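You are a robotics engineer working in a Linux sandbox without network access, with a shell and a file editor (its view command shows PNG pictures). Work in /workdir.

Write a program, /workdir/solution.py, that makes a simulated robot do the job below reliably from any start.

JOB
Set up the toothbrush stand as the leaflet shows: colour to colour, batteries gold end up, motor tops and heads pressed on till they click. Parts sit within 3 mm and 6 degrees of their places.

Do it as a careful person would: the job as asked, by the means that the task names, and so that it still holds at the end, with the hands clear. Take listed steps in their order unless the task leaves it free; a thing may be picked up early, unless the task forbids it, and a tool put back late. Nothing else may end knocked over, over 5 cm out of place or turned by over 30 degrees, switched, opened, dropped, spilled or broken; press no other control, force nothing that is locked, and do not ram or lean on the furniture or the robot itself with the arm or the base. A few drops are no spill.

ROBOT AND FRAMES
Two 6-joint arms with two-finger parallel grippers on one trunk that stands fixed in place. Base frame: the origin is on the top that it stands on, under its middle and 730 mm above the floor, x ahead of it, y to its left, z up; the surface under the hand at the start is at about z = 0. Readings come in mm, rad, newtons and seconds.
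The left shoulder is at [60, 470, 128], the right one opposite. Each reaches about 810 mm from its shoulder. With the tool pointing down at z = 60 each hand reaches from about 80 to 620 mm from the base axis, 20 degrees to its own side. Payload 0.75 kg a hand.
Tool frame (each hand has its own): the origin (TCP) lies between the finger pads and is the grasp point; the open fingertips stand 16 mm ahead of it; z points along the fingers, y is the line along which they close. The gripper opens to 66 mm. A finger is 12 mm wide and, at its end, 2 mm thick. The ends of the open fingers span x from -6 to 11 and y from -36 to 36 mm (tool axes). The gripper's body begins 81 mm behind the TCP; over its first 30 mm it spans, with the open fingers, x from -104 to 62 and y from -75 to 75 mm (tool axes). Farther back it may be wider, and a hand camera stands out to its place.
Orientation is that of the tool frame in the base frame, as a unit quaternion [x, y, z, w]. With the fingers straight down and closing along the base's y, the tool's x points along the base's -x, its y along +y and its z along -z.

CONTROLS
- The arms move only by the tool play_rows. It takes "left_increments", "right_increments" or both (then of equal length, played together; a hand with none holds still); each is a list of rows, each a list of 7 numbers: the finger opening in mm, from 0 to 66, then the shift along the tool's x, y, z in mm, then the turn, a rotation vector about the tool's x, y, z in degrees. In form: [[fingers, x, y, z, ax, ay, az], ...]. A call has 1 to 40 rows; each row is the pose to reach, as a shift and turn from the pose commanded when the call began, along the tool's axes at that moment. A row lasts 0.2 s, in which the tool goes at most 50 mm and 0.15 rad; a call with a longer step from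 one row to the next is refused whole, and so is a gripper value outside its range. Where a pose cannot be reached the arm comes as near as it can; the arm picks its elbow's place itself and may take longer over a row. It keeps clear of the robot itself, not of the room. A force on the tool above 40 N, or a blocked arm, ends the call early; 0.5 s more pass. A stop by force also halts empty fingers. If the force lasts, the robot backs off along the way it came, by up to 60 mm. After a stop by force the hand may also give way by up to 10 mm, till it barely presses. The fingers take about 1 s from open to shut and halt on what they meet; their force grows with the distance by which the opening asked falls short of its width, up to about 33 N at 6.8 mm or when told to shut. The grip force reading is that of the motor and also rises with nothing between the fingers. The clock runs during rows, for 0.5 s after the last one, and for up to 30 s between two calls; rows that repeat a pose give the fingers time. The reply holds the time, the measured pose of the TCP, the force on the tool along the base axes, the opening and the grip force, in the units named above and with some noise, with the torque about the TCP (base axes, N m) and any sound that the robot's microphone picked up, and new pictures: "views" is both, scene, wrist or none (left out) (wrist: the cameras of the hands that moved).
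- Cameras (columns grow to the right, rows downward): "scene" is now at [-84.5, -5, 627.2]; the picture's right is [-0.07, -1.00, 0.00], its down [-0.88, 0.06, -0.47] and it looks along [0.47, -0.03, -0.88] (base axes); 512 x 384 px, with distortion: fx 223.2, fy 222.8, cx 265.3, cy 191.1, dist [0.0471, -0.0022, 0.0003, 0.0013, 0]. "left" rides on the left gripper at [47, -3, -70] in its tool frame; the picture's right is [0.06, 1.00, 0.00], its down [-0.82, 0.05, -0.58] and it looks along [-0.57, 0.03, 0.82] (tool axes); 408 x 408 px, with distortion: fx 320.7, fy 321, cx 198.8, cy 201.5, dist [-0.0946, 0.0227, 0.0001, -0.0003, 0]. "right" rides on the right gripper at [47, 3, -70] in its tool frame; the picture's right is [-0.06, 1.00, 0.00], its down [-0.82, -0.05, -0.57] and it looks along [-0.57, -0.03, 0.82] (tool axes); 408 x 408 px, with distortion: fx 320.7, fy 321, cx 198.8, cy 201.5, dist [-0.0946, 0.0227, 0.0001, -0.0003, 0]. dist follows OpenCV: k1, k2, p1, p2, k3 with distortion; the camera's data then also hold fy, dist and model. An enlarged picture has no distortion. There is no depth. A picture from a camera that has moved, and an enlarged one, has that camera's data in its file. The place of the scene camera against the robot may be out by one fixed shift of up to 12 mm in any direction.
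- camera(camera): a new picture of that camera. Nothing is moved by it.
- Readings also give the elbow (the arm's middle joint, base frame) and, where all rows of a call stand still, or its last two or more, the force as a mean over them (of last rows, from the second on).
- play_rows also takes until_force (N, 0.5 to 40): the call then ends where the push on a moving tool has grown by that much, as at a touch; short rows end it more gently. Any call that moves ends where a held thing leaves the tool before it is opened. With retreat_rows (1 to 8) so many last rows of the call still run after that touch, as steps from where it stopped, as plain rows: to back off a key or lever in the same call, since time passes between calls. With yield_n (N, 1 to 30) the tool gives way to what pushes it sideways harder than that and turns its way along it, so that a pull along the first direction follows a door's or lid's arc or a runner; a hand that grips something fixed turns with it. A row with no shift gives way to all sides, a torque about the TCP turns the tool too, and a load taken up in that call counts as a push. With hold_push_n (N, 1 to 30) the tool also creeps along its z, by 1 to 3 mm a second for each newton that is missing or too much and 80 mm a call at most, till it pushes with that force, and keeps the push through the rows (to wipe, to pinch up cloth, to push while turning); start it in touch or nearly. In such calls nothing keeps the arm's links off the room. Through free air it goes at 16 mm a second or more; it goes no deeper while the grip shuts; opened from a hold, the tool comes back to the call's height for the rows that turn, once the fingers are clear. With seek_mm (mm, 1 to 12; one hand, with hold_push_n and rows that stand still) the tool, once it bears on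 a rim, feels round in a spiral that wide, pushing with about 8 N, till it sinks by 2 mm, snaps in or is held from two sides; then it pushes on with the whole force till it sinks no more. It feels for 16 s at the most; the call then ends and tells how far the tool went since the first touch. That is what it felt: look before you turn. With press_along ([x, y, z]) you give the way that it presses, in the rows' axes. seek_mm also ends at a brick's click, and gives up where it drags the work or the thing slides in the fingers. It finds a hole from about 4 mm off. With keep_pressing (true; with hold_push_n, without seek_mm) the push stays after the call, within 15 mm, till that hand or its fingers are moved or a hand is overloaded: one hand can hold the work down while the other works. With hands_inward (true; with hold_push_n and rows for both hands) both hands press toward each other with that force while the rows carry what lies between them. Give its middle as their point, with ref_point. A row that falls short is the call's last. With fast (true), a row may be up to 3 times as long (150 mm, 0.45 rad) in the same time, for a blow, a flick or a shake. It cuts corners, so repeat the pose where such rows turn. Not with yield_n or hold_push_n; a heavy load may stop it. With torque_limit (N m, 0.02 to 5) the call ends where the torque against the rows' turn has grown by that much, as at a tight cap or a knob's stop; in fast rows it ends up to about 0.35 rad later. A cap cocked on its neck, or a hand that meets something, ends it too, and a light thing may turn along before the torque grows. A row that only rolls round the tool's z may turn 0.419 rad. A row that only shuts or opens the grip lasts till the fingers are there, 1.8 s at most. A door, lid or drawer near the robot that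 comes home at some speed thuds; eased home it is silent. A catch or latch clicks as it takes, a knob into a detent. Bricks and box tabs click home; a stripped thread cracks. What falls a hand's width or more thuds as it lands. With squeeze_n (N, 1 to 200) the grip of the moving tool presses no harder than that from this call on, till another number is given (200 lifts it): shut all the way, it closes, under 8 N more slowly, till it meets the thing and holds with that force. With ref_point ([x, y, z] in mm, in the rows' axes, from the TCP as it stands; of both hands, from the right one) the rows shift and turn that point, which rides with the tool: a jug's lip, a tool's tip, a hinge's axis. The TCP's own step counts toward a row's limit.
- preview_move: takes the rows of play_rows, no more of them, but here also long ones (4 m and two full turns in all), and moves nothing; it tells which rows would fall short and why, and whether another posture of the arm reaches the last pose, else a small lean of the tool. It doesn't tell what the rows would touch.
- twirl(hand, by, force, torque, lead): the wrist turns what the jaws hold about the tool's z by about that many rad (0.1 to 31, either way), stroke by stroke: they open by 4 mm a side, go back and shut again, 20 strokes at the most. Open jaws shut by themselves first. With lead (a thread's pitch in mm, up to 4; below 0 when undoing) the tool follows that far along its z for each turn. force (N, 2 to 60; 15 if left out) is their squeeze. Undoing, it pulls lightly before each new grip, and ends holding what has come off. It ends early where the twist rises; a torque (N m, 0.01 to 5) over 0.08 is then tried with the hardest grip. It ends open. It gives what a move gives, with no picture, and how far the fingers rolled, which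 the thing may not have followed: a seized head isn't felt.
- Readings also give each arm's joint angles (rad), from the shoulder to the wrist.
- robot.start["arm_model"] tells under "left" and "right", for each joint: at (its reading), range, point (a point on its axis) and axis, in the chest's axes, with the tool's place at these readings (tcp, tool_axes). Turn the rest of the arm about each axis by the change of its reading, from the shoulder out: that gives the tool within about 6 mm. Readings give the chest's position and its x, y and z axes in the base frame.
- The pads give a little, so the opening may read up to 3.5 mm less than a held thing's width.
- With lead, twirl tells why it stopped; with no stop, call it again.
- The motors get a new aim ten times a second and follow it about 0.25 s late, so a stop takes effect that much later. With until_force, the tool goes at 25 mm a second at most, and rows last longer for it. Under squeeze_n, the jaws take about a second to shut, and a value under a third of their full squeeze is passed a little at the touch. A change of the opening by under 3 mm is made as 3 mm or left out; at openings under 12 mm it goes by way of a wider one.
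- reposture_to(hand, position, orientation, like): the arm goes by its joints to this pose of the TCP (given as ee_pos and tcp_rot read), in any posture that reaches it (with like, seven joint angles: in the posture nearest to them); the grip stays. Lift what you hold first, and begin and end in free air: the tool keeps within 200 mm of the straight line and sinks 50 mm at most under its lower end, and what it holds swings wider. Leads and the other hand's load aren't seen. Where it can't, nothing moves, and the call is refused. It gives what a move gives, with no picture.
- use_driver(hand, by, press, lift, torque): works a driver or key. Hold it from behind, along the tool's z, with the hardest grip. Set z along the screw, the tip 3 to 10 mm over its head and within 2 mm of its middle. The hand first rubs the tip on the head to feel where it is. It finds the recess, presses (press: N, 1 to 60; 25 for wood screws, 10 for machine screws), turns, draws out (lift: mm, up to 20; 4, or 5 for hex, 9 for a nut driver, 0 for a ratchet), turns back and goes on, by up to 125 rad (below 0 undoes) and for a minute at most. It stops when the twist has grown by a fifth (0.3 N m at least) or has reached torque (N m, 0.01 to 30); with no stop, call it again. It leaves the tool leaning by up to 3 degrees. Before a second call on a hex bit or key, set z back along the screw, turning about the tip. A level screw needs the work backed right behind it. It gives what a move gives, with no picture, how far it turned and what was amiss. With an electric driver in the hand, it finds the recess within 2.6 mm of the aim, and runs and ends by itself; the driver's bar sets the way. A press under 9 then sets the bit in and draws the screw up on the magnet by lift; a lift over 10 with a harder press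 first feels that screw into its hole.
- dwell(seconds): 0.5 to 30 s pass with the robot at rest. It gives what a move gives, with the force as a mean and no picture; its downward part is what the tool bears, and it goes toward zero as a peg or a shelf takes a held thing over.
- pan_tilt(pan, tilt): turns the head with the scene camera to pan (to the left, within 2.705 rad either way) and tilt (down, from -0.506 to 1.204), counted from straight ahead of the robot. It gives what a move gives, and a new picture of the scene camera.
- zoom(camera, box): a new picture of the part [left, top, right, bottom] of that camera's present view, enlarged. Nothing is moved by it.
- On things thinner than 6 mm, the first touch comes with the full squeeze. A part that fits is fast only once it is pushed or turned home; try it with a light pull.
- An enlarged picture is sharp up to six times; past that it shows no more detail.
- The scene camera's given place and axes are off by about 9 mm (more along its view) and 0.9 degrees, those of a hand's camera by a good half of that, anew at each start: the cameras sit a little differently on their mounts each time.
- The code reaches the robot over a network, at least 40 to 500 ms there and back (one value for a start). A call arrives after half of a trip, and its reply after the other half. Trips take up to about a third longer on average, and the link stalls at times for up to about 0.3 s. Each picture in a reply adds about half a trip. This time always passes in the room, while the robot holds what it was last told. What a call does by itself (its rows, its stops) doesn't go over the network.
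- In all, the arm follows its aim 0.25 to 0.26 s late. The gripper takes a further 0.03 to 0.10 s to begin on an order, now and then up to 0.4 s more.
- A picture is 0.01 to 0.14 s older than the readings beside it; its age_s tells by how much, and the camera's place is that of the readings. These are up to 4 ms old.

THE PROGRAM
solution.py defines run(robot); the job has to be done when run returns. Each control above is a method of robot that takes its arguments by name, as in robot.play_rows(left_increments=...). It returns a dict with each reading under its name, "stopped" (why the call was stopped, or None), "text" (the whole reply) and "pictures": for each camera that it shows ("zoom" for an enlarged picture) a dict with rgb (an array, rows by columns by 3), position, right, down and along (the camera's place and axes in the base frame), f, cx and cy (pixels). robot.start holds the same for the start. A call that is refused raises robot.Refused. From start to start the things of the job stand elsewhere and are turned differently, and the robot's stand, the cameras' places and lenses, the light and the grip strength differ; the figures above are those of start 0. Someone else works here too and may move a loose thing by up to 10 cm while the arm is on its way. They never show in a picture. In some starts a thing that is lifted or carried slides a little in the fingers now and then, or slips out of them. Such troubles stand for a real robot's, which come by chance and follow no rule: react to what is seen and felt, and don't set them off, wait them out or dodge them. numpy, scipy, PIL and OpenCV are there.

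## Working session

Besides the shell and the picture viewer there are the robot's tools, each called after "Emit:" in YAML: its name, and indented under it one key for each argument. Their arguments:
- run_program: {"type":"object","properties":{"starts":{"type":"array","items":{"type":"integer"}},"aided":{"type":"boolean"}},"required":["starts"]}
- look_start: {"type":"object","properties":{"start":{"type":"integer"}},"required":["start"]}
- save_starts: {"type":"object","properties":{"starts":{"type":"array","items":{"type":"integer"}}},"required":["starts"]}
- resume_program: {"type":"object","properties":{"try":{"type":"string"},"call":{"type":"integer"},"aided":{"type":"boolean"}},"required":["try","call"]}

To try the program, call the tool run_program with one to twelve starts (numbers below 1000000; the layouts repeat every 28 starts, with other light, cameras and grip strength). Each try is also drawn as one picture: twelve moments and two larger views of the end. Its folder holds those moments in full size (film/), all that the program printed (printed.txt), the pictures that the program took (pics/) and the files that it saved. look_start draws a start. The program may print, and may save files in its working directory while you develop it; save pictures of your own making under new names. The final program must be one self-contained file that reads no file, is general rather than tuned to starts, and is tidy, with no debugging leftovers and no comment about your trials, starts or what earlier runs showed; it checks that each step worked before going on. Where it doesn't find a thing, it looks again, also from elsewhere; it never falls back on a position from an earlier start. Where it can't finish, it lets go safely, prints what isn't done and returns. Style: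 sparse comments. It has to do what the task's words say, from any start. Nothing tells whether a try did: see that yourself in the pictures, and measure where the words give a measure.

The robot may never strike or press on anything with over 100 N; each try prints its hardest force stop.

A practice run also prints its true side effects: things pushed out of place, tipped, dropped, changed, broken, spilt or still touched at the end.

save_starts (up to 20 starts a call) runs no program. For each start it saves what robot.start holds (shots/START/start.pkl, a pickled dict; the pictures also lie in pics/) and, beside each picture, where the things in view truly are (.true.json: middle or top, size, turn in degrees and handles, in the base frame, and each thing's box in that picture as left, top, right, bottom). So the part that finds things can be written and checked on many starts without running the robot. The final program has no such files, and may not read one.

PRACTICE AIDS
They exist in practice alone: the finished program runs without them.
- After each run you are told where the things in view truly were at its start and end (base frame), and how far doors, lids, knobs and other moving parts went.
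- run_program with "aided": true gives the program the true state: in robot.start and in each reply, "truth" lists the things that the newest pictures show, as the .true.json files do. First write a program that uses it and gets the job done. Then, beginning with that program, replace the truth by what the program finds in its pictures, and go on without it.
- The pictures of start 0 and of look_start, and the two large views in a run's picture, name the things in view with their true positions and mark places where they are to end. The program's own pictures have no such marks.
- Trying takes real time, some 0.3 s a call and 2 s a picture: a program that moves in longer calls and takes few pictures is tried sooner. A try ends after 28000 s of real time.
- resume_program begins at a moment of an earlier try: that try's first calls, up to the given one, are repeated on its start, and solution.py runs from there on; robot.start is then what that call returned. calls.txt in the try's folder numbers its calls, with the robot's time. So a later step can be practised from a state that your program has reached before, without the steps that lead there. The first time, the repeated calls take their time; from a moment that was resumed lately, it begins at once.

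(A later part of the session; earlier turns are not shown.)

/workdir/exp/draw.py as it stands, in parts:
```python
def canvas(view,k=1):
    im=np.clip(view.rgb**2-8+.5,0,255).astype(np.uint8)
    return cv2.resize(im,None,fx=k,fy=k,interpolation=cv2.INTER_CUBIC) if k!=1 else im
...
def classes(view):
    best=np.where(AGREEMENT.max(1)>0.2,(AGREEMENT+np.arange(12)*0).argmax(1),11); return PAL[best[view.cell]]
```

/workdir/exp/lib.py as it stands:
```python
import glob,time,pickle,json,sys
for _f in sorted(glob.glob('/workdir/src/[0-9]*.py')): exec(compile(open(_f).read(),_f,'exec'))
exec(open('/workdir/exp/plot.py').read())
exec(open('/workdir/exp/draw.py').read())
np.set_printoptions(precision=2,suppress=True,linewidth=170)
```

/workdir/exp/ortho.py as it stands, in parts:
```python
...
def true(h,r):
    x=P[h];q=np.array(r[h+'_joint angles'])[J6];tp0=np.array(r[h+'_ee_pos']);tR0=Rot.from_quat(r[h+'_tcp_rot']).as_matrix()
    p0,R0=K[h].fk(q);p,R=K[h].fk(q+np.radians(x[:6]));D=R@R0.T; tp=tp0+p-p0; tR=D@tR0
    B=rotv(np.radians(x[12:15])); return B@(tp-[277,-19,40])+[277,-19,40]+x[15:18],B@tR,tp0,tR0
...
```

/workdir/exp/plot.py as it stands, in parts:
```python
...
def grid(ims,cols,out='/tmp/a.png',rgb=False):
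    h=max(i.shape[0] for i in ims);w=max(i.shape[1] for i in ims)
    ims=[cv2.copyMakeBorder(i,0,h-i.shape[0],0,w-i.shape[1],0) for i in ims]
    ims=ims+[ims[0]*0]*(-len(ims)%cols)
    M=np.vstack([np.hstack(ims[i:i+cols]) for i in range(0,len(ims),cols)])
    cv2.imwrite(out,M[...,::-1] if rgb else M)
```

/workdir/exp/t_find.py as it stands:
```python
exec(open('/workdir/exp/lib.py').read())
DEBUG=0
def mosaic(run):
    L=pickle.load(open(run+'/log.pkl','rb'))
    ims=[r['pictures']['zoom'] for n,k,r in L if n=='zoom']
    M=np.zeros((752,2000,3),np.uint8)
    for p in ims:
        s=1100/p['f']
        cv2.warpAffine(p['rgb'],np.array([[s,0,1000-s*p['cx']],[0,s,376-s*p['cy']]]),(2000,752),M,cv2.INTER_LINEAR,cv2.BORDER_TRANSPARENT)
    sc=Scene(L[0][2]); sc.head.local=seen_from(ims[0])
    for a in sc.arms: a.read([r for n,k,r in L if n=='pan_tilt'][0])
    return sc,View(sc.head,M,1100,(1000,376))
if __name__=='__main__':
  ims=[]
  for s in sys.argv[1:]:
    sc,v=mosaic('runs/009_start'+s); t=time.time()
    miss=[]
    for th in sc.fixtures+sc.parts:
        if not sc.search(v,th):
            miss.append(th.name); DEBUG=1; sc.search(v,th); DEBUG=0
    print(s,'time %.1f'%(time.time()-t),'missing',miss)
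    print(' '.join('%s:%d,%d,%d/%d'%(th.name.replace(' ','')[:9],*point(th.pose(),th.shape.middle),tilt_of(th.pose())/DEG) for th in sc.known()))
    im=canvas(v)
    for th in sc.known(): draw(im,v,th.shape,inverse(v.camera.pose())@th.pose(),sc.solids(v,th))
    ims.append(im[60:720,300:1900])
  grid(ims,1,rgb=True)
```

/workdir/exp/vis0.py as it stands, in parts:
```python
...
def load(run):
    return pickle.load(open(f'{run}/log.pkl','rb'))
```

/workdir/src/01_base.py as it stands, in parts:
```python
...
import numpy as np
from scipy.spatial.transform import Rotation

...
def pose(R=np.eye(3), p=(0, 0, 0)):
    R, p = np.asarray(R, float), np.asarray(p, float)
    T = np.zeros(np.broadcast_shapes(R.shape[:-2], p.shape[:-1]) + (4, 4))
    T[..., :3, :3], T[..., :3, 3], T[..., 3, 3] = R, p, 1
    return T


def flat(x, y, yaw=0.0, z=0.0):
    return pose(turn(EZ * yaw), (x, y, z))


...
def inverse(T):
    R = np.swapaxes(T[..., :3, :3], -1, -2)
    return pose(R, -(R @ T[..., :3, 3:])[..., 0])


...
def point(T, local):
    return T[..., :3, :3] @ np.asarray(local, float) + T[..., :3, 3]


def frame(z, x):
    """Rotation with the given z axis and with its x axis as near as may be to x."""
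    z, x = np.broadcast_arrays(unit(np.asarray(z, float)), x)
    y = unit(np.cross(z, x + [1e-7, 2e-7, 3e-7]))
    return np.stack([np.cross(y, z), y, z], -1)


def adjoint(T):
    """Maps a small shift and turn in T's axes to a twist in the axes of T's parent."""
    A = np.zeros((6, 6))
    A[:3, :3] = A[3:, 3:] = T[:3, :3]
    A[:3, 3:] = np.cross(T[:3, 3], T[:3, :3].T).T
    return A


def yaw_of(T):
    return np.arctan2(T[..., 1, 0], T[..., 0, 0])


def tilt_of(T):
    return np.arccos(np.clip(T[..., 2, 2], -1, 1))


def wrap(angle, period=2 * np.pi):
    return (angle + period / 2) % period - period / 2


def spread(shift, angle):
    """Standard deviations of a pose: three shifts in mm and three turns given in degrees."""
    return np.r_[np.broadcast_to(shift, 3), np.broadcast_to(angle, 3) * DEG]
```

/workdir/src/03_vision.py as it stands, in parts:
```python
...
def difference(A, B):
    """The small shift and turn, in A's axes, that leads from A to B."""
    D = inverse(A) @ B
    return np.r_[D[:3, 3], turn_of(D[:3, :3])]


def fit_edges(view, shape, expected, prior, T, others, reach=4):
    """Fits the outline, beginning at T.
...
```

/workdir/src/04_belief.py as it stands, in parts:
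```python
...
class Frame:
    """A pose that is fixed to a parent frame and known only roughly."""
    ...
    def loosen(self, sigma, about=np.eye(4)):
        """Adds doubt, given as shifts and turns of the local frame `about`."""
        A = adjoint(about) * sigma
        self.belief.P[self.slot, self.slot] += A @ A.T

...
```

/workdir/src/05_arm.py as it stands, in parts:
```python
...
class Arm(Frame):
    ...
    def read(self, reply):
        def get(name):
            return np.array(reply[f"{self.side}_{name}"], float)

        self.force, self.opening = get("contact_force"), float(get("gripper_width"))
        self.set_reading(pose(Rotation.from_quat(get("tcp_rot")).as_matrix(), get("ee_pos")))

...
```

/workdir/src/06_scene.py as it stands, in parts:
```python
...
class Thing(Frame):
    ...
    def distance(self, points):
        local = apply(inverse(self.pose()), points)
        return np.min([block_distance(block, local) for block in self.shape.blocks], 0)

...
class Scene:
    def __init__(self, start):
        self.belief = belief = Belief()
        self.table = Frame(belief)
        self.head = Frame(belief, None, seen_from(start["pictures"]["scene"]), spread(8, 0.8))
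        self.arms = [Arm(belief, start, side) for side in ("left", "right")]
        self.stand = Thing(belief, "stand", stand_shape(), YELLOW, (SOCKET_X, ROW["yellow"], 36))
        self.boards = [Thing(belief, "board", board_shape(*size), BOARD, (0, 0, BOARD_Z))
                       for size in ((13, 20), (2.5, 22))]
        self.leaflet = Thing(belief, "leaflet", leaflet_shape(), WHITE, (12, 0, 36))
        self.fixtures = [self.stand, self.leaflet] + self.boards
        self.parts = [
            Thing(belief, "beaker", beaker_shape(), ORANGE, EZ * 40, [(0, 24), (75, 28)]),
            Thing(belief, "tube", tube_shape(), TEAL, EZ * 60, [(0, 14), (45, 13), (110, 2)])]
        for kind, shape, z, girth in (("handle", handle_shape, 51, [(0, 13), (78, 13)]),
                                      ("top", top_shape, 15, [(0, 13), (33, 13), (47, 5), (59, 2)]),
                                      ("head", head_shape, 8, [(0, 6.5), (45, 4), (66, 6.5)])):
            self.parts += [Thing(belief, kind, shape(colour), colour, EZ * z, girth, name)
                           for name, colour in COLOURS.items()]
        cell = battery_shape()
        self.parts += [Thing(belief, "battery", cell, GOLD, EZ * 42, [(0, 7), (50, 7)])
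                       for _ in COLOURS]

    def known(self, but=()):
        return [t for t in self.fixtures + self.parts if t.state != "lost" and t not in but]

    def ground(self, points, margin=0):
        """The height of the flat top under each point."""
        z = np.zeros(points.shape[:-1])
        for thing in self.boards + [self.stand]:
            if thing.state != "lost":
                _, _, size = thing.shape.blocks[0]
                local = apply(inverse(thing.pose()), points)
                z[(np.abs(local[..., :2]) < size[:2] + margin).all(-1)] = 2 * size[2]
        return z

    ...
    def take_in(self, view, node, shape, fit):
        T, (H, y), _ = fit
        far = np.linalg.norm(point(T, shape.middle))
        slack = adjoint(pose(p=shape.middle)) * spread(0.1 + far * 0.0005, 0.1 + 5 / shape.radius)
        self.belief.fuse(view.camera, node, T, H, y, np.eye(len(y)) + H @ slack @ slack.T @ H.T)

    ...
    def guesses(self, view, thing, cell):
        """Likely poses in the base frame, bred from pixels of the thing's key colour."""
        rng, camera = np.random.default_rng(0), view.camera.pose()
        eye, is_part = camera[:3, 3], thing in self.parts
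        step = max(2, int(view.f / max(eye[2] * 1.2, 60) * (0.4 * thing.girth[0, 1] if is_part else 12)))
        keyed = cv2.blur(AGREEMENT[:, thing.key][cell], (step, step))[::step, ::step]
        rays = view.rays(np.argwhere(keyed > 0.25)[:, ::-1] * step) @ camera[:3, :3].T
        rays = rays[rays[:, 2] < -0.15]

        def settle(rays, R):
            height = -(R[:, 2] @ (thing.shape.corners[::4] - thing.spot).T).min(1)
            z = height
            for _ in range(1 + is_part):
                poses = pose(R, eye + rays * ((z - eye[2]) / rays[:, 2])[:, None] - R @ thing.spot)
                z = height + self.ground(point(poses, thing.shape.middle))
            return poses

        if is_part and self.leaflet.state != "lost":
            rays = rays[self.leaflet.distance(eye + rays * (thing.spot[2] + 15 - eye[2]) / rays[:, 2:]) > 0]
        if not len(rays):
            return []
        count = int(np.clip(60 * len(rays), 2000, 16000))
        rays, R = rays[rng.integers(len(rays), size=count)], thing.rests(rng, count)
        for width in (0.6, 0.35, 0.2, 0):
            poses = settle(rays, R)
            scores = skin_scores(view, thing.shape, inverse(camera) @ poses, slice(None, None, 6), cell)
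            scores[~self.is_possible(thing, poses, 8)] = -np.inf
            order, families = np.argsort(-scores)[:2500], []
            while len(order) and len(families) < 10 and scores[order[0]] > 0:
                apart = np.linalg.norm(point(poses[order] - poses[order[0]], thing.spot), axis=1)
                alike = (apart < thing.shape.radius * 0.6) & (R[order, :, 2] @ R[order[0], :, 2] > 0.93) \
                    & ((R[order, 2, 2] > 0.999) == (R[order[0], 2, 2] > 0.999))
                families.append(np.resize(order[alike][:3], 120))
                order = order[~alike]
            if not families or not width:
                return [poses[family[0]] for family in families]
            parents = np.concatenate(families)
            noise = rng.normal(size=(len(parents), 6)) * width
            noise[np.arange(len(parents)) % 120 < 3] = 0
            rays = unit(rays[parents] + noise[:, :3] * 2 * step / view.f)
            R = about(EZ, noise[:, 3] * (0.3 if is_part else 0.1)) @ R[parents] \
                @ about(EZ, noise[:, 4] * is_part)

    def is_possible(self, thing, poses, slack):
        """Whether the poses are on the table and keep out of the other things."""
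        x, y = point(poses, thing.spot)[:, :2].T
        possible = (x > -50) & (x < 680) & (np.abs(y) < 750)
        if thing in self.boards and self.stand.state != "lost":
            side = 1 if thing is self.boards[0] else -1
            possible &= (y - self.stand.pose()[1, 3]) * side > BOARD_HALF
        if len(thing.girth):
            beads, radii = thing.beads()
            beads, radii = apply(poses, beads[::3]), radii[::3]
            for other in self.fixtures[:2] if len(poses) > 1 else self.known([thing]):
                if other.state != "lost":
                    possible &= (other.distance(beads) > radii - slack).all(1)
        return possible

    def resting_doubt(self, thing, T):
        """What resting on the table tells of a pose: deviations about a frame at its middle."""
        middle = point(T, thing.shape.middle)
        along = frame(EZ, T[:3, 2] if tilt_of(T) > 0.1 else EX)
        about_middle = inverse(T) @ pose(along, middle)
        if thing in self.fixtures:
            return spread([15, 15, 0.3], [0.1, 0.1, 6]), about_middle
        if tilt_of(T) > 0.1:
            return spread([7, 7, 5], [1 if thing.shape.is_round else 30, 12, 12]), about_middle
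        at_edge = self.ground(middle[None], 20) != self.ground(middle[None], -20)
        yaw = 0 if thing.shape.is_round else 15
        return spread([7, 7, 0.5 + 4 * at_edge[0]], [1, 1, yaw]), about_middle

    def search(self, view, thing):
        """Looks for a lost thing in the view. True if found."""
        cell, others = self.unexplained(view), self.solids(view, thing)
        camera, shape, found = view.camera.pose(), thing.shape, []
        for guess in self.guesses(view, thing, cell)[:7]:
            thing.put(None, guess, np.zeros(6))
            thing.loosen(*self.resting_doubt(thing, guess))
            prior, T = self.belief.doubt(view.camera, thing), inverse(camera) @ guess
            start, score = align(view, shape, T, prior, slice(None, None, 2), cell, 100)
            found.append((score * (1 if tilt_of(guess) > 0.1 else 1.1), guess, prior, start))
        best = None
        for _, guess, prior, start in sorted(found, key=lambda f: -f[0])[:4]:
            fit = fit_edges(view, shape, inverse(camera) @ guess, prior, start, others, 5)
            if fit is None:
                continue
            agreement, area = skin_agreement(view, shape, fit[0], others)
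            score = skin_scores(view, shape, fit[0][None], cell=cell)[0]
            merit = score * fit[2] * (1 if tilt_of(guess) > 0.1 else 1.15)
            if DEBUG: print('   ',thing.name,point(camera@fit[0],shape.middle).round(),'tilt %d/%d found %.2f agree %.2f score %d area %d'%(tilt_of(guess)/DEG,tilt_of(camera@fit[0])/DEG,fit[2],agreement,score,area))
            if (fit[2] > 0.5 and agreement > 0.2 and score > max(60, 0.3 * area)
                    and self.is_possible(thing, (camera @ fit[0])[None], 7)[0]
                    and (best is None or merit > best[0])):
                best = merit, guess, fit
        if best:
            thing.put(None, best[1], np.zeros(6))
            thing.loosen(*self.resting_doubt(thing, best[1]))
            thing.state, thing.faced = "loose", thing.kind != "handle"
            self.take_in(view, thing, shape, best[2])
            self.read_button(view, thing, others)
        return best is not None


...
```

```bash
cd /workdir && python3 - <<'E'
s=open('src/06_scene.py').read()
s=s.replace("else self.known([thing]):","else self.known([thing] + self.boards):")
s=s.replace('''    def resting_doubt(self, thing, T):
        """What resting on the table tells of a pose: deviations about a frame at its middle."""
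        middle = point(T, thing.shape.middle)
        along = frame(EZ, T[:3, 2] if tilt_of(T) > 0.1 else EX)
        about_middle = inverse(T) @ pose(along, middle)
        if thing in self.fixtures:
            return spread([15, 15, 0.3], [0.1, 0.1, 6]), about_middle
        if tilt_of(T) > 0.1:
            return spread([7, 7, 5], [1 if thing.shape.is_round else 30, 12, 12]), about_middle
        at_edge = self.ground(middle[None], 20) != self.ground(middle[None], -20)
        yaw = 0 if thing.shape.is_round else 15
        return spread([7, 7, 0.5 + 4 * at_edge[0]], [1, 1, yaw]), about_middle
''','''    def rest_at(self, thing, T, free):
        """Starts the thing afresh, resting about at T; `free` widens what the table leaves open."""
        middle, upright = point(T, thing.shape.middle), tilt_of(T) < 0.1
        roll = 0 if thing.shape.is_round else 20
        at_edge = self.ground(middle[None], 20)[0] != self.ground(middle[None], -20)[0]
        if thing in self.fixtures:
            sigma = spread([15, 15, 0.3], [0.1, 0.1, 6])
        elif upright:
            sigma = spread([7, 7, 0.5 + 4 * at_edge], [0.7, 0.7, roll])
        else:
            sigma = spread([7, 7, 5], [1 + roll, 12, 12])
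        thing.put(None, T, np.zeros(6))
        thing.loosen(sigma * [free, free, 1, 1, 1, np.sqrt(free)],
                     inverse(T) @ pose(frame(EZ, EX if upright else T[:3, 2]), middle))
''')
s=s.replace('''            thing.put(None, guess, np.zeros(6))
            thing.loosen(*self.resting_doubt(thing, guess))
''','''            self.rest_at(thing, guess, 1)
''')
s=s.replace('''            thing.put(None, best[1], np.zeros(6))
            thing.loosen(*self.resting_doubt(thing, best[1]))
''','''            self.rest_at(thing, best[1], 20)
''')
s=s.replace('''        slack = adjoint(pose(p=shape.middle)) * spread(0.1 + far * 0.0005, 0.1 + 5 / shape.radius)
''','''        ray = pose(frame(inverse(T)[:3, 3] - shape.middle, EX), shape.middle)
        slack = adjoint(ray) * spread(0.1 + far * np.array([4e-4, 4e-4, 0.2 / shape.radius]),
                                      0.1 + 10 / shape.radius)
''')
open('src/06_scene.py','w').write(s)
s=open('exp/t_find.py').read()
a=s.index("    print(' '.join(");b=s.index("    im=canvas")
s=s[:a]+"""    tr=json.load(open(glob.glob('shots/%s/pics/*scene*.true.json'%s)[0]))['things']
    out=[]
    for t in tr:
        c=np.array(t.get('centre',t.get('top')));th=min(sc.known(),key=lambda h:np.linalg.norm(point(h.pose(),h.shape.middle)-c))
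        e=point(th.pose(),th.shape.middle)-c
        out.append('%s %.0f,%.0f,%.0f t%.0f'%(th.name.replace(' ','')[:7],*e,tilt_of(th.pose())/DEG-t.get('tilt',0))+(' y%.0f'%(wrap(yaw_of(th.pose())-(t['yaw']+90)*DEG)/DEG) if th.kind in('handle','head','stand','tube') and th.faced and not t.get('tilt') else ''))
    print(' | '.join(out))
"""+s[b:]
open('exp/t_find.py','w').write(s)
E
python3 exp/t_find.py 0 1 3 5 8 9
```

```text
0 time 10.1 missing []
redhand 6,0,-0 t0 | battery 7,3,-5 t-2 | yellowh 6,0,-0 t0 | battery 6,-1,0 t0 | greenha 7,-0,0 t0 | battery 7,1,-2 t0 | bluehan 7,-0,0 t0 | battery 7,-1,-2 t0 | beaker 7,0,-0 t1 | tube 9,-4,-0 t1 y-0 | redtop 16,-8,-10 t0 | redhead 8,-5,0 t1 y4 | yellowt 11,-4,-7 t-0 | yellowh 8,-4,0 t1 y4 | greento 2,1,8 t-4 | greenhe 7,-3,0 t1 y-0
1 time 9.7 missing []
redhand 11,15,-0 t0 | battery 10,14,0 t0 | yellowh 11,16,-0 t0 | battery 9,14,0 t1 | greenha 11,14,-2 t0 | battery 10,14,0 t0 | bluehan 10,15,-0 t0 y-2 | battery 12,14,-0 t1 | beaker 6,1,10 t-7 | tube 16,8,-5 t1 y1 | redtop 4,14,7 t-4 | redhead 9,10,0 t1 y2 | yellowt 5,13,6 t4 | yellowh 9,11,0 t1 y3 | greento 10,10,-3 t-1 | greenhe 9,11,0 t1 y1
    board [ 336. -265.    1.] tilt 0/0 found 0.43 agree 0.66 score 68177 area 102808
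    board [ 315. -265.    1.] tilt 0/0 found 0.40 agree 0.56 score 60239 area 107526
    board [ 340. -235.    5.] tilt 0/0 found 0.44 agree 0.53 score 53765 area 101477
    board [ 337. -283.    3.] tilt 0/0 found 0.16 agree 0.58 score 59673 area 103705
    battery [551. 769.  15.] tilt 89/109 found 0.29 agree -0.04 score 684 area 452
    battery [552. 765.  17.] tilt 78/112 found 0.38 agree 0.07 score 658 area 489
    battery [490. 765.  88.] tilt 59/55 found 0.00 agree 0.00 score 37 area 0
    battery [-2471.    14. -1642.] tilt 116/135 found 0.00 agree 0.00 score 0 area 0
    battery [551. 769.  15.] tilt 89/109 found 0.29 agree -0.04 score 684 area 452
    battery [552. 765.  17.] tilt 78/112 found 0.38 agree 0.07 score 658 area 489
    battery [490. 765.  88.] tilt 59/55 found 0.00 agree 0.00 score 37 area 0
    battery [-2471.    14. -1642.] tilt 116/135 found 0.00 agree 0.00 score 0 area 0
    battery [551. 769.  15.] tilt 89/109 found 0.29 agree -0.04 score 684 area 452
    battery [552. 765.  17.] tilt 78/112 found 0.38 agree 0.07 score 658 area 489
    battery [490. 765.  88.] tilt 59/55 found 0.00 agree 0.00 score 37 area 0
    battery [-2471.    14. -1642.] tilt 116/135 found 0.00 agree 0.00 score 0 area 0
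    battery [551. 769.  15.] tilt 89/109 found 0.29 agree -0.04 score 684 area 452
    battery [552. 765.  17.] tilt 78/112 found 0.38 agree 0.07 score 658 area 489
    battery [490. 765.  88.] tilt 59/55 found 0.00 agree 0.00 score 37 area 0
    battery [-2471.    14. -1642.] tilt 116/135 found 0.00 agree 0.00 score 0 area 0
3 time 13.4 missing ['board', 'battery', 'battery', 'battery', 'battery']
redhand 9,1,-0 t1 y0 | board -47,-7,-29 t0 | yellowh 12,2,-0 t1 y-1 | bluehan 9,-63,22 t1 | greenha 10,-4,-8 t9 | bluehan 9,41,14 t1 | bluehan 10,2,-0 t1 | yellowh -16,54,14 t1 y120 | beaker 7,-1,-1 t1 | tube 13,-6,-8 t0 y180 | redtop -2,1,2 t2 | redhead 7,-7,-8 t1 y3 | yellowt 2,1,3 t-5 | yellowh 7,-6,-8 t0 y3 | greento 12,-8,-12 t-4 | greenhe 7,-5,-8 t1 y-1
    battery [346. 238.  33.] tilt 0/0 found 1.00 agree -0.35 score 168 area 329
    battery [335. 232.  36.] tilt 29/45 found 1.00 agree 0.16 score 24 area 458
    battery [337. 232.  32.] tilt 56/42 found 0.16 agree -0.79 score -107 area 658
    battery [ 458. -297.    5.] tilt 89/80 found 0.42 agree -0.30 score 153 area 645
5 time 10.6 missing ['battery']
redhand 17,7,0 t1 y-3 | battery 16,7,0 t1 | yellowh 16,8,-0 t0 y3 | redhand -32,-11,14 t1 y-80 | greenha 18,5,-0 t1 | battery 16,6,0 t0 | bluehan 17,8,-0 t0 y-0 | battery 19,7,-2 t0 | beaker 35,14,-19 t101 | tube 25,2,-0 t1 y-179 | redtop 20,7,6 t-4 | redhead 23,2,0 t1 y3 | yellowt 24,4,-1 t-3 | yellowh 22,2,0 t1 y3 | greento 27,-1,-8 t-0 | greenhe 21,3,0 t1 y0
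8 time 9.8 missing []
redhand 14,14,0 t1 y1 | battery 14,13,0 t1 | yellowh 18,19,-6 t0 | battery 14,13,0 t1 | greenha 18,17,-5 t0 | battery 13,13,0 t0 | bluehan 14,13,-0 t0 | battery 14,12,0 t0 | beaker 15,13,-1 t2 | tube 13,11,0 t1 y-1 | redtop 15,11,-4 t-5 | redhead 12,12,0 t1 y1 | yellowt 19,11,-12 t-2 | yellowh 12,12,0 t1 y1 | greento 12,11,1 t-4 | greenhe 13,12,-1 t2 y1
    yellow head [ 571. -587.   14.] tilt 70/62 found 0.14 agree 0.45 score 1576 area 1794
    yellow head [ 562. -579.   23.] tilt 64/60 found 0.15 agree 0.50 score 1622 area 1808
    yellow head [ 540. -597.   23.] tilt 53/56 found 0.10 agree 0.43 score 1562 area 1771
    yellow head [ 620. -628.   27.] tilt 114/104 found 0.15 agree 0.45 score 966 area 1267
    battery [ 358. -536.   44.] tilt 29/36 found 0.34 agree -0.37 score 380 area 2153
    battery [ 367. -560.   16.] tilt 60/79 found 0.34 agree -0.43 score 495 area 2034
    battery [ 380. -569.    7.] tilt 89/103 found 0.40 agree -0.00 score 554 area 1434
    battery [ 369. -552.   24.] tilt 60/50 found 0.26 agree -0.32 score 547 area 2216
    battery [ 358. -536.   44.] tilt 29/36 found 0.34 agree -0.37 score 380 area 2153
    battery [ 367. -560.   16.] tilt 60/79 found 0.34 agree -0.43 score 495 area 2034
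    battery [ 380. -569.    7.] tilt 89/103 found 0.40 agree -0.00 score 554 area 1434
    battery [ 369. -552.   24.] tilt 60/50 found 0.26 agree -0.32 score 547 area 2216
    battery [ 358. -536.   44.] tilt 29/36 found 0.34 agree -0.37 score 380 area 2153
    battery [ 367. -560.   16.] tilt 60/79 found 0.34 agree -0.43 score 495 area 2034
    battery [ 380. -569.    7.] tilt 89/103 found 0.40 agree -0.00 score 554 area 1434
    battery [ 369. -552.   24.] tilt 60/50 found 0.26 agree -0.32 score 547 area 2216
    battery [ 358. -536.   44.] tilt 29/36 found 0.34 agree -0.37 score 380 area 2153
    battery [ 367. -560.   16.] tilt 60/79 found 0.34 agree -0.43 score 495 area 2034
    battery [ 380. -569.    7.] tilt 89/103 found 0.40 agree -0.00 score 554 area 1434
    battery [ 369. -552.   24.] tilt 60/50 found 0.26 agree -0.32 score 547 area 2216
9 time 13.0 missing ['yellow head', 'battery', 'battery', 'battery', 'battery']
redhand 2,16,-0 t0 | yellowh 0,-60,40 t-90 | yellowh 1,15,-0 t0 | beaker 34,-39,-4 t88 | greenha -0,17,4 t2 | yellowh 27,59,14 t0 | bluehan 7,25,-9 t0 | beaker -17,79,-4 t88 | beaker 18,29,-17 t88 | tube 16,16,0 t1 y-178 | redtop 13,11,-1 t-3 | redhead 16,11,-1 t2 y4 | yellowt 17,13,-2 t-4 | redhead 17,-43,-1 t2 y4 | greento 19,9,-11 t20 | greenhe 13,12,0 t1 y1
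```

```bash
cd /workdir && cat > /tmp/t.py <<'E'
exec(open('/workdir/exp/t_find.py').read().split("if __name__")[0])
ims=[]
for s in (3,9):
    sc,v=mosaic('runs/009_start%d'%s)
    ims+=[canvas(v)[::2,300:2000][:,::2],classes(v)[::2,300:2000][:,::2]]
grid(ims,2,rgb=True)
E
python3 /tmp/t.py
```

```text
(no output)
```

View /tmp/a.png

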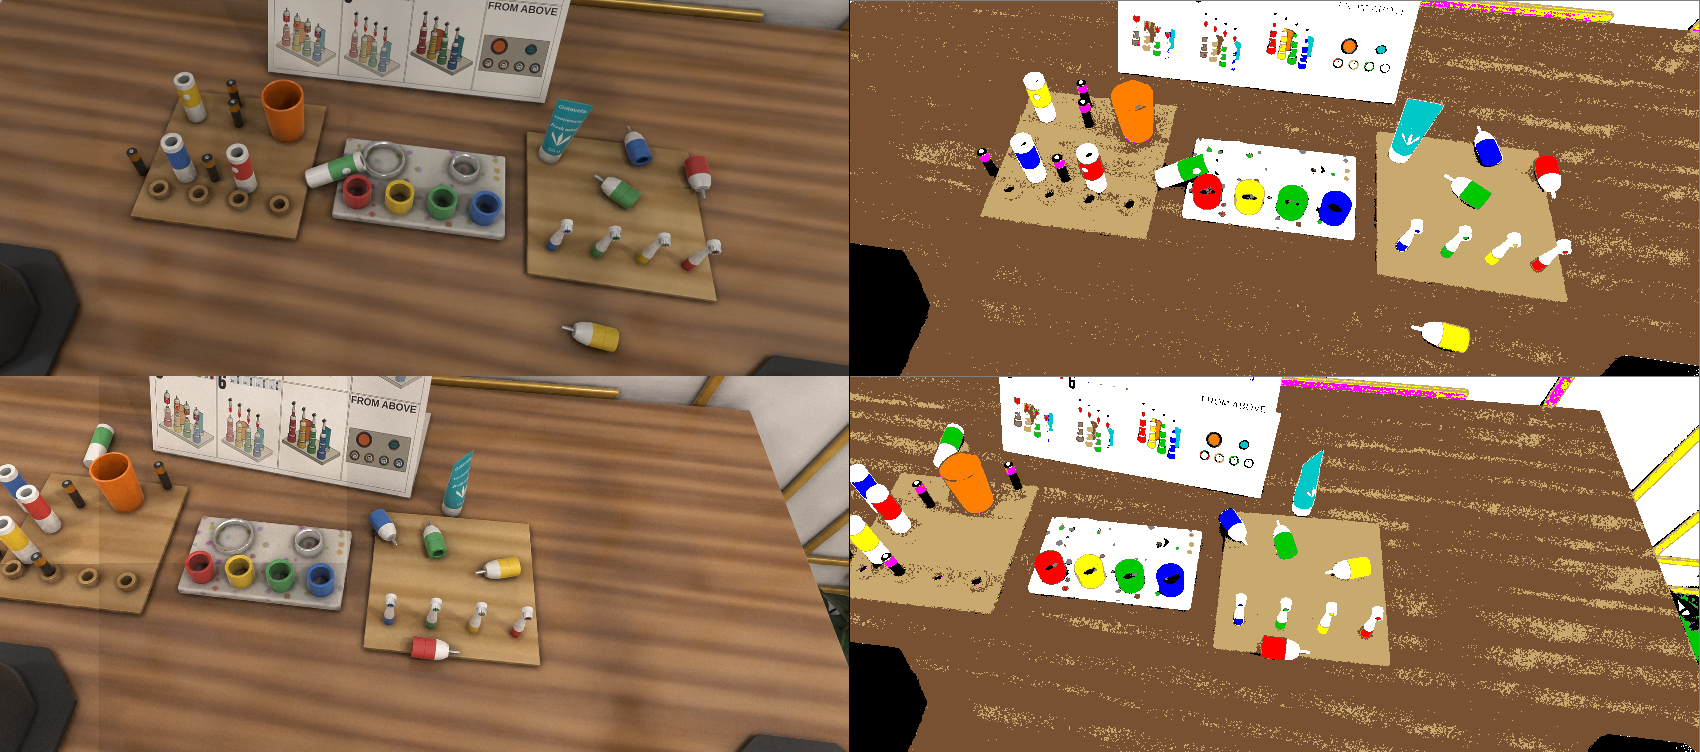

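```bash
cd /workdir && python3 - <<'E'
s=open('src/06_scene.py').read()
s=s.replace('''        rays = view.rays(np.argwhere(keyed > 0.25)[:, ::-1] * step) @ camera[:3, :3].T
        rays = rays[rays[:, 2] < -0.15]
''','''        _, blob, boxes, _ = cv2.connectedComponentsWithStats(np.uint8(keyed > 0.25))
        rays = view.rays(np.argwhere(blob)[:, ::-1] * step) @ camera[:3, :3].T
        across = boxes[blob[blob > 0], 2:4].max(1) * step / view.f * eye[2]
        rays = rays[(rays[:, 2] < -0.15) & (across < -rays[:, 2] * (3 * thing.shape.radius + 20))]
''')
s=s.replace('''                order = order[~alike]
''','''                places.append(point(poses[order[0]], thing.spot))
                crowded = (np.linalg.norm(places - places[-1], axis=1) < thing.shape.radius).sum() > 3
                order = order[~(alike | crowded & (apart < thing.shape.radius))]
''')
s=s.replace("order, families = np.argsort(-scores)[:2500], []","order, families, places = np.argsort(-scores)[:4000], [], []")
s=s.replace('''        if thing in self.fixtures:
            sigma = spread([15, 15, 0.3], [0.1, 0.1, 6])''','''        if thing is self.leaflet:
            sigma = spread([15, 15, 3], [1, 3, 6])
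        elif thing in self.fixtures:
            sigma = spread([15, 15, 0.3], [0.1, 0.1, 6])''')
open('src/06_scene.py','w').write(s)
s=open('exp/t_find.py').read()
s=s.replace("if not sc.search(v,th):\n            miss.append(th.name); DEBUG=1; sc.search(v,th); DEBUG=0","if not sc.search(v,th):\n            DEBUG=th.name not in miss; miss.append(th.name); sc.search(v,th); DEBUG=0")
s=s.replace("    print(' | '.join(out))","    print(' | '.join(out)); print('head',difference(H0,sc.head.local)*[1,1,1,57,57,57])").replace("t=time.time()\n","t=time.time(); H0=sc.head.local\n")
s=s.replace("        out.append('%s %.0f","        E.append(e); e=e-np.median(E,0)*[1,1,0] if len(E)>1 else e\n        out.append('%s %.0f").replace("    out=[]","    out=[];E=[]")
open('exp/t_find.py','w').write(s)
E
python3 exp/t_find.py 3 5 9
```

```text
    battery [545. 752.  11.] tilt 89/96 found 0.17 agree -0.13 score 839 area 932
    battery [549. 754.  10.] tilt 102/106 found 0.16 agree -0.04 score 757 area 932
    battery [531. 730.  31.] tilt 58/116 found 0.25 agree 0.03 score 626 area 940
    battery [554. 753.  12.] tilt 89/116 found 0.32 agree -0.01 score 617 area 919
3 time 11.6 missing ['battery', 'battery', 'battery']
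redhand 5,-11,-0 t0 y-1 | yellowh 4,31,14 t0 y-37 | yellowh 0,-1,-0 t0 y-3 | battery 0,1,-2 t1 | greenha 0,-1,-7 t1 | bluehan -2,39,14 t0 | bluehan -1,0,-0 t0 | yellowh -27,50,14 t0 y118 | beaker -4,-3,-1 t1 | tube -4,-5,-0 t1 y179 | redtop -6,-5,4 t-14 | redhead -8,-3,0 t0 y2 | yellowt -7,-1,-2 t-4 | yellowh -7,-2,0 t1 y3 | greento -0,-6,-5 t-4 | greenhe -5,-1,0 t1 y-2
head [ 8.89 -0.31  0.64 -0.6   0.14  0.65]
    leaflet [368. 814. 134.] tilt 0/6 found 0.09 agree 0.16 score 5194 area 58765
    leaflet [629. 761. 131.] tilt 0/1 found 0.02 agree -0.17 score -9541 area 15213
    battery [325. 232.  35.] tilt 16/2 found 1.00 agree -0.17 score 207 area 326
    battery [326. 233.  33.] tilt 0/0 found 1.00 agree 0.05 score 210 area 331
    battery [319. 230.  31.] tilt 48/42 found 0.97 agree -0.05 score 47 area 486
    battery [219. 178. 178.] tilt 33/90 found 0.63 agree -0.84 score -775 area 2329
5 time 10.9 missing ['leaflet', 'battery']
redhand -2,2,-0 t0 y-2 | battery -0,-0,0 t0 | yellowh 0,1,-0 t0 y-1 | board -43,8,-29 t0 | greenha 1,-1,-3 t0 | battery -0,-0,0 t0 | bluehan 1,0,-0 t0 y-2 | battery 0,-0,-2 t0 | beaker -2,-1,-1 t2 | tube -0,-5,-0 t1 y-179 | redtop -2,-2,2 t-4 | redhead -0,-1,-0 t2 y-78 | yellowt -12,1,10 t2 | yellowh -1,-3,0 t1 y2 | greento 2,-6,-5 t-0 | greenhe -1,-2,0 t1 y-1
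head [-5.24  7.22 -6.22  0.32  0.23  0.13]
    yellow head [ 481. -566.   30.] tilt 46/43 found 0.15 agree 0.25 score 1588 area 1904
    yellow head [ 515. -601.   21.] tilt 56/85 found 0.09 agree 0.27 score 1512 area 1869
    yellow head [ 495. -579.   20.] tilt 65/53 found 0.11 agree 0.36 score 1497 area 1719
    yellow head [ 489. -572.   13.] tilt 61/52 found 0.11 agree 0.35 score 1496 area 1744
    battery [ 342. -565.   24.] tilt 47/60 found 0.29 agree -0.54 score 623 area 1665
    battery [ 360. -576.    7.] tilt 89/103 found 0.37 agree -0.02 score 545 area 1456
    battery [ 357. -576.    8.] tilt 89/79 found 0.30 agree -0.30 score 595 area 1704
    battery [ 343. -551.   34.] tilt 76/106 found 0.33 agree 0.02 score 574 area 1369
9 time 12.9 missing ['yellow head', 'battery', 'battery', 'battery', 'battery']
redhand -11,9,-0 t0 | yellowh -1,-38,40 t-90 | yellowh 0,0,-0 t0 | beaker 16,-34,12 t0 | greenha -11,0,16 t2 | yellowh 26,48,14 t0 | bluehan 6,10,-9 t0 | beaker -35,49,12 t0 | beaker -0,-0,-1 t0 | tube 11,0,-0 t1 y-178 | redtop 8,-3,-0 t-3 | redhead 9,-1,0 t1 y-74 | yellowt 7,-1,-2 t-5 | redhead 6,-55,0 t1 y-74 | greento 7,-0,-9 t-1 | greenhe 1,0,0 t1 y-63
head [  5.15  -3.92 -13.53   0.24  -0.22   0.46]
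```

```bash
cd /workdir && python3 - <<'E'
s=open('src/06_scene.py').read()
s=s.replace('''    def ground(self, points''','''    def find_table(self, view):
        """The outline of the table top, as far as the view shows it."""
        wood = AGREEMENT[:, [WOOD, BOARD]].max(1)[view.cell[::4, ::4]] > 0.2
        wood = cv2.morphologyEx(np.uint8(wood), cv2.MORPH_OPEN, np.ones((7, 7), np.uint8))
        _, blob, boxes, _ = cv2.connectedComponentsWithStats(wood)
        large = boxes[:, 4] > 0.1 * wood.sum()
        camera = view.camera.pose()
        rays = view.rays(np.argwhere(large[blob] & (blob > 0))[::7, ::-1] * 4) @ camera[:3, :3].T
        rays = rays[rays[:, 2] < -0.2]
        self.top = ConvexHull((camera[:3, 3] - rays * camera[2, 3] / rays[:, 2:])[:, :2]).equations

    def on_table(self, points, margin=0):
        return (points[..., :2] @ self.top[:, :2].T + self.top[:, 2]).max(-1) < -margin

    def ground(self, points''')
s=s.replace('''        x, y = point(poses, thing.spot)[:, :2].T
        possible = (x > -50) & (x < 680) & (np.abs(y) < 750)
''','''        spots = point(poses, thing.spot)
        possible = self.on_table(spots, 0 if thing in self.parts else 60)
''')
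s=s.replace("possible &= (y - self.stand","possible &= (spots[:, 1] - self.stand")
s=s.replace('''        _, blob, boxes, _ = cv2.connectedComponentsWithStats(np.uint8(keyed > 0.25))
        rays = view.rays(np.argwhere(blob)[:, ::-1] * step) @ camera[:3, :3].T
        across = boxes[blob[blob > 0], 2:4].max(1) * step / view.f * eye[2]
        rays = rays[(rays[:, 2] < -0.15) & (across < -rays[:, 2] * (3 * thing.shape.radius + 20))]
''','''        rays = view.rays(np.argwhere(keyed > 0.25)[:, ::-1] * step) @ camera[:3, :3].T
        rays = rays[rays[:, 2] < -0.15]
''')
s=s.replace('''        if is_part and self.leaflet.state != "lost":
            rays = rays[self.leaflet.distance(eye + rays * (thing.spot[2] + 15 - eye[2]) / rays[:, 2:]) > 0]
''','''        spots = eye + rays * (thing.spot[2] + 15 - eye[2]) / rays[:, 2:]
        on_leaflet = self.leaflet.state != "lost" and self.leaflet.distance(spots) < 0
        rays = rays[self.on_table(spots) & ~np.array(on_leaflet)]
''')
s=s.replace("        self.table = Frame(belief)\n","        self.top = None\n")
s=s.replace('''            fit = fit_edges(view, shape, inverse(camera) @ guess, prior, start, others, 5)
            if fit is None:
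                continue
''','''            spins = flat(0, 0, np.arange(1 + 7 * (thing.kind == "head" and best is None))[:, None] * np.pi / 4)
            fits = [(fit_edges(view, shape, inverse(camera) @ guess @ spin, prior, start @ spin, others, 5), spin)
                    for spin in spins]
            fit, spin = max(fits, key=lambda f: f[0][2] if f[0] else 0)
            if fit is None:
                continue
            guess = guess @ spin
''')
s=s.replace('''            sigma = spread([7, 7, 5], [1 + roll, 12, 12])''','''            level = abs(T[2, 2]) < 0.03 and not at_edge
            sigma = spread([7, 7, 2 if level else 5], [1 + roll, 5 if level else 12, 12])''')
s=s.replace("self.ground(middle[None], 20)[0] != self.ground(middle[None], -20)[0]","self.ground(middle[None], span)[0] != self.ground(middle[None], -span)[0]")
s=s.replace("        roll = 0 if thing.shape.is_round else 20\n","        roll, span = 0 if thing.shape.is_round else 20, 20 if upright else thing.shape.radius\n")
s=s.replace("fit[2] > 0.5 and agreement > 0.2 and","fit[2] > 0.5 and agreement > 0.9 - fit[2] and")
open('src/06_scene.py','w').write(s)
s=open('src/01_base.py').read()
s=s.replace("from scipy.spatial.transform","from scipy.spatial import ConvexHull\nfrom scipy.spatial.transform")
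open('src/01_base.py','w').write(s)
s=open('exp/t_find.py').read()
s=s.replace("    miss=[]\n","    miss=[]; sc.find_table(v)\n")
open('exp/t_find.py','w').write(s)
E
python3 exp/t_find.py 3 5 9 8
```

```text
    battery [535. 741.  26.] tilt 56/76 found 0.07 agree -0.27 score 827 area 1011
    battery [538. 741.  27.] tilt 71/86 found 0.16 agree -0.07 score 830 area 915
    battery [553. 751.  17.] tilt 71/86 found 0.18 agree 0.18 score 690 area 873
    battery [544. 746.  19.] tilt 58/61 found 0.08 agree -0.27 score 682 area 1045
3 time 13.7 missing ['battery', 'battery', 'battery']
redhand 22,-0,0 t1 y-1 | board -28,-4,-29 t0 | yellowh 1,0,-0 t0 y-0 | battery 1,1,-2 t0 | greenha 2,-1,-6 t1 | bluehan -1,39,14 t0 | bluehan 0,0,-0 t0 | yellowh -27,52,14 t0 y121 | beaker -3,-2,-0 t1 | tube 1,-4,0 t1 y180 | redtop -0,-1,2 t-14 | redhead -2,-4,0 t0 y3 | yellowt -2,-2,-1 t-4 | yellowh -2,-3,0 t1 y3 | board -23,-5,-17 t-90 | greenhe -1,-2,0 t1 y-2
head [  4.57 -16.56  11.35  -0.56  -0.2    0.11]
5 time 11.6 missing []
redhand 40,-13,0 t1 y2 | battery -28,-1,0 t0 | yellowh 0,1,0 t1 y1 | board -21,8,-29 t0 | greenha 0,-6,1 t7 | battery 2,-0,0 t0 | yellowh -67,17,0 t1 y-32 | battery 4,-0,-2 t0 | battery -60,-9,-15 t0 | tube 6,-5,0 t1 y-179 | greento -43,28,-8 t-0 | redhead 4,-4,0 t1 y3 | yellowt 1,-1,2 t-2 | yellowh 1,-3,0 t1 y2 | board -18,27,-17 t-90 | greenhe 1,-2,0 t1 y-0
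head [ 17.77 -24.37  14.68   0.51   0.13  -0.12]
    leaflet [584. 233. 126.] tilt 0/5 found 0.37 agree 0.80 score 80023 area 100618
    leaflet [578. 188. 133.] tilt 0/9 found 0.32 agree 0.71 score 79944 area 112549
    leaflet [647. 105. 130.] tilt 0/11 found 0.19 agree 0.44 score 31996 area 72136
    yellow head [ 542. -566.   39.] tilt 114/92 found 0.15 agree 0.29 score 1511 area 1882
    yellow head [ 530. -555.   28.] tilt 116/83 found 0.15 agree 0.46 score 1347 area 1546
    yellow head [ 548. -574.   24.] tilt 99/87 found 0.14 agree 0.43 score 1533 area 1728
    yellow head [ 533. -560.   19.] tilt 99/84 found 0.17 agree 0.29 score 1447 area 1744
    blue head [510. 133.  17.] tilt 105/90 found 0.35 agree 0.24 score 870 area 1066
    blue head [506. 173.  20.] tilt 116/92 found 0.34 agree 0.15 score 974 area 1207
    blue head [512. 175.  16.] tilt 93/93 found 0.33 agree 0.25 score 954 area 1201
    blue head [503. 135.  17.] tilt 110/111 found 0.30 agree 0.20 score 924 area 1248
    battery [ 359. -554.   23.] tilt 67/99 found 0.53 agree -0.43 score 493 area 1651
    battery [ 369. -558.   20.] tilt 75/52 found 0.17 agree -0.27 score 475 area 1956
    battery [ 341. -521.   59.] tilt 29/34 found 0.31 agree -0.37 score 368 area 2221
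    battery [259. 479.  36.] tilt 23/15 found 0.00 agree 0.33 score 407 area 802
9 time 15.1 missing ['leaflet', 'yellow head', 'blue head', 'battery']
redhand -5,17,-0 t0 | battery -2,-1,0 t2 | yellowh 0,0,-0 t0 | battery 1,1,0 t1 | greenha 1,3,0 t2 | yellowh 25,42,14 t0 | bluehan 6,10,-10 t0 | battery 9,4,-9 t0 | beaker -1,-2,-0 t0 | tube 13,-0,-0 t1 y-178 | redtop 8,-5,1 t-1 | redhead 10,-5,0 t1 y3 | yellowt 12,-4,-1 t-11 | redhead 7,-58,0 t1 y3 | greento -1,0,2 t8 | greenhe 4,-3,0 t1 y2
head [  1.56 -11.63  -7.78   0.3   -0.39   0.22]
    green top [ 404. -157.   37.] tilt 180/174 found 0.25 agree 0.14 score 385 area 1955
8 time 11.6 missing ['green top']
redhand -20,15,-0 t1 y0 | battery 0,-0,0 t0 | yellowh 4,5,-6 t0 | battery 0,-0,0 t1 | greenha 4,3,-5 t0 | battery -0,-0,0 t0 | bluehan 0,-0,-0 t0 | battery -0,-1,0 t0 | beaker 0,-1,-0 t2 | tube -1,-3,-0 t1 y179 | redtop -2,-2,-1 t-5 | redhead -2,-2,0 t1 y1 | yellowt 3,-2,-9 t-1 | yellowh -2,-1,0 t1 y1 | redtop -136,-29,7 t-5 | greenhe -2,-1,0 t1 y1
head [ -4.37   7.36 -16.02   0.19   0.32  -0.7 ]
```

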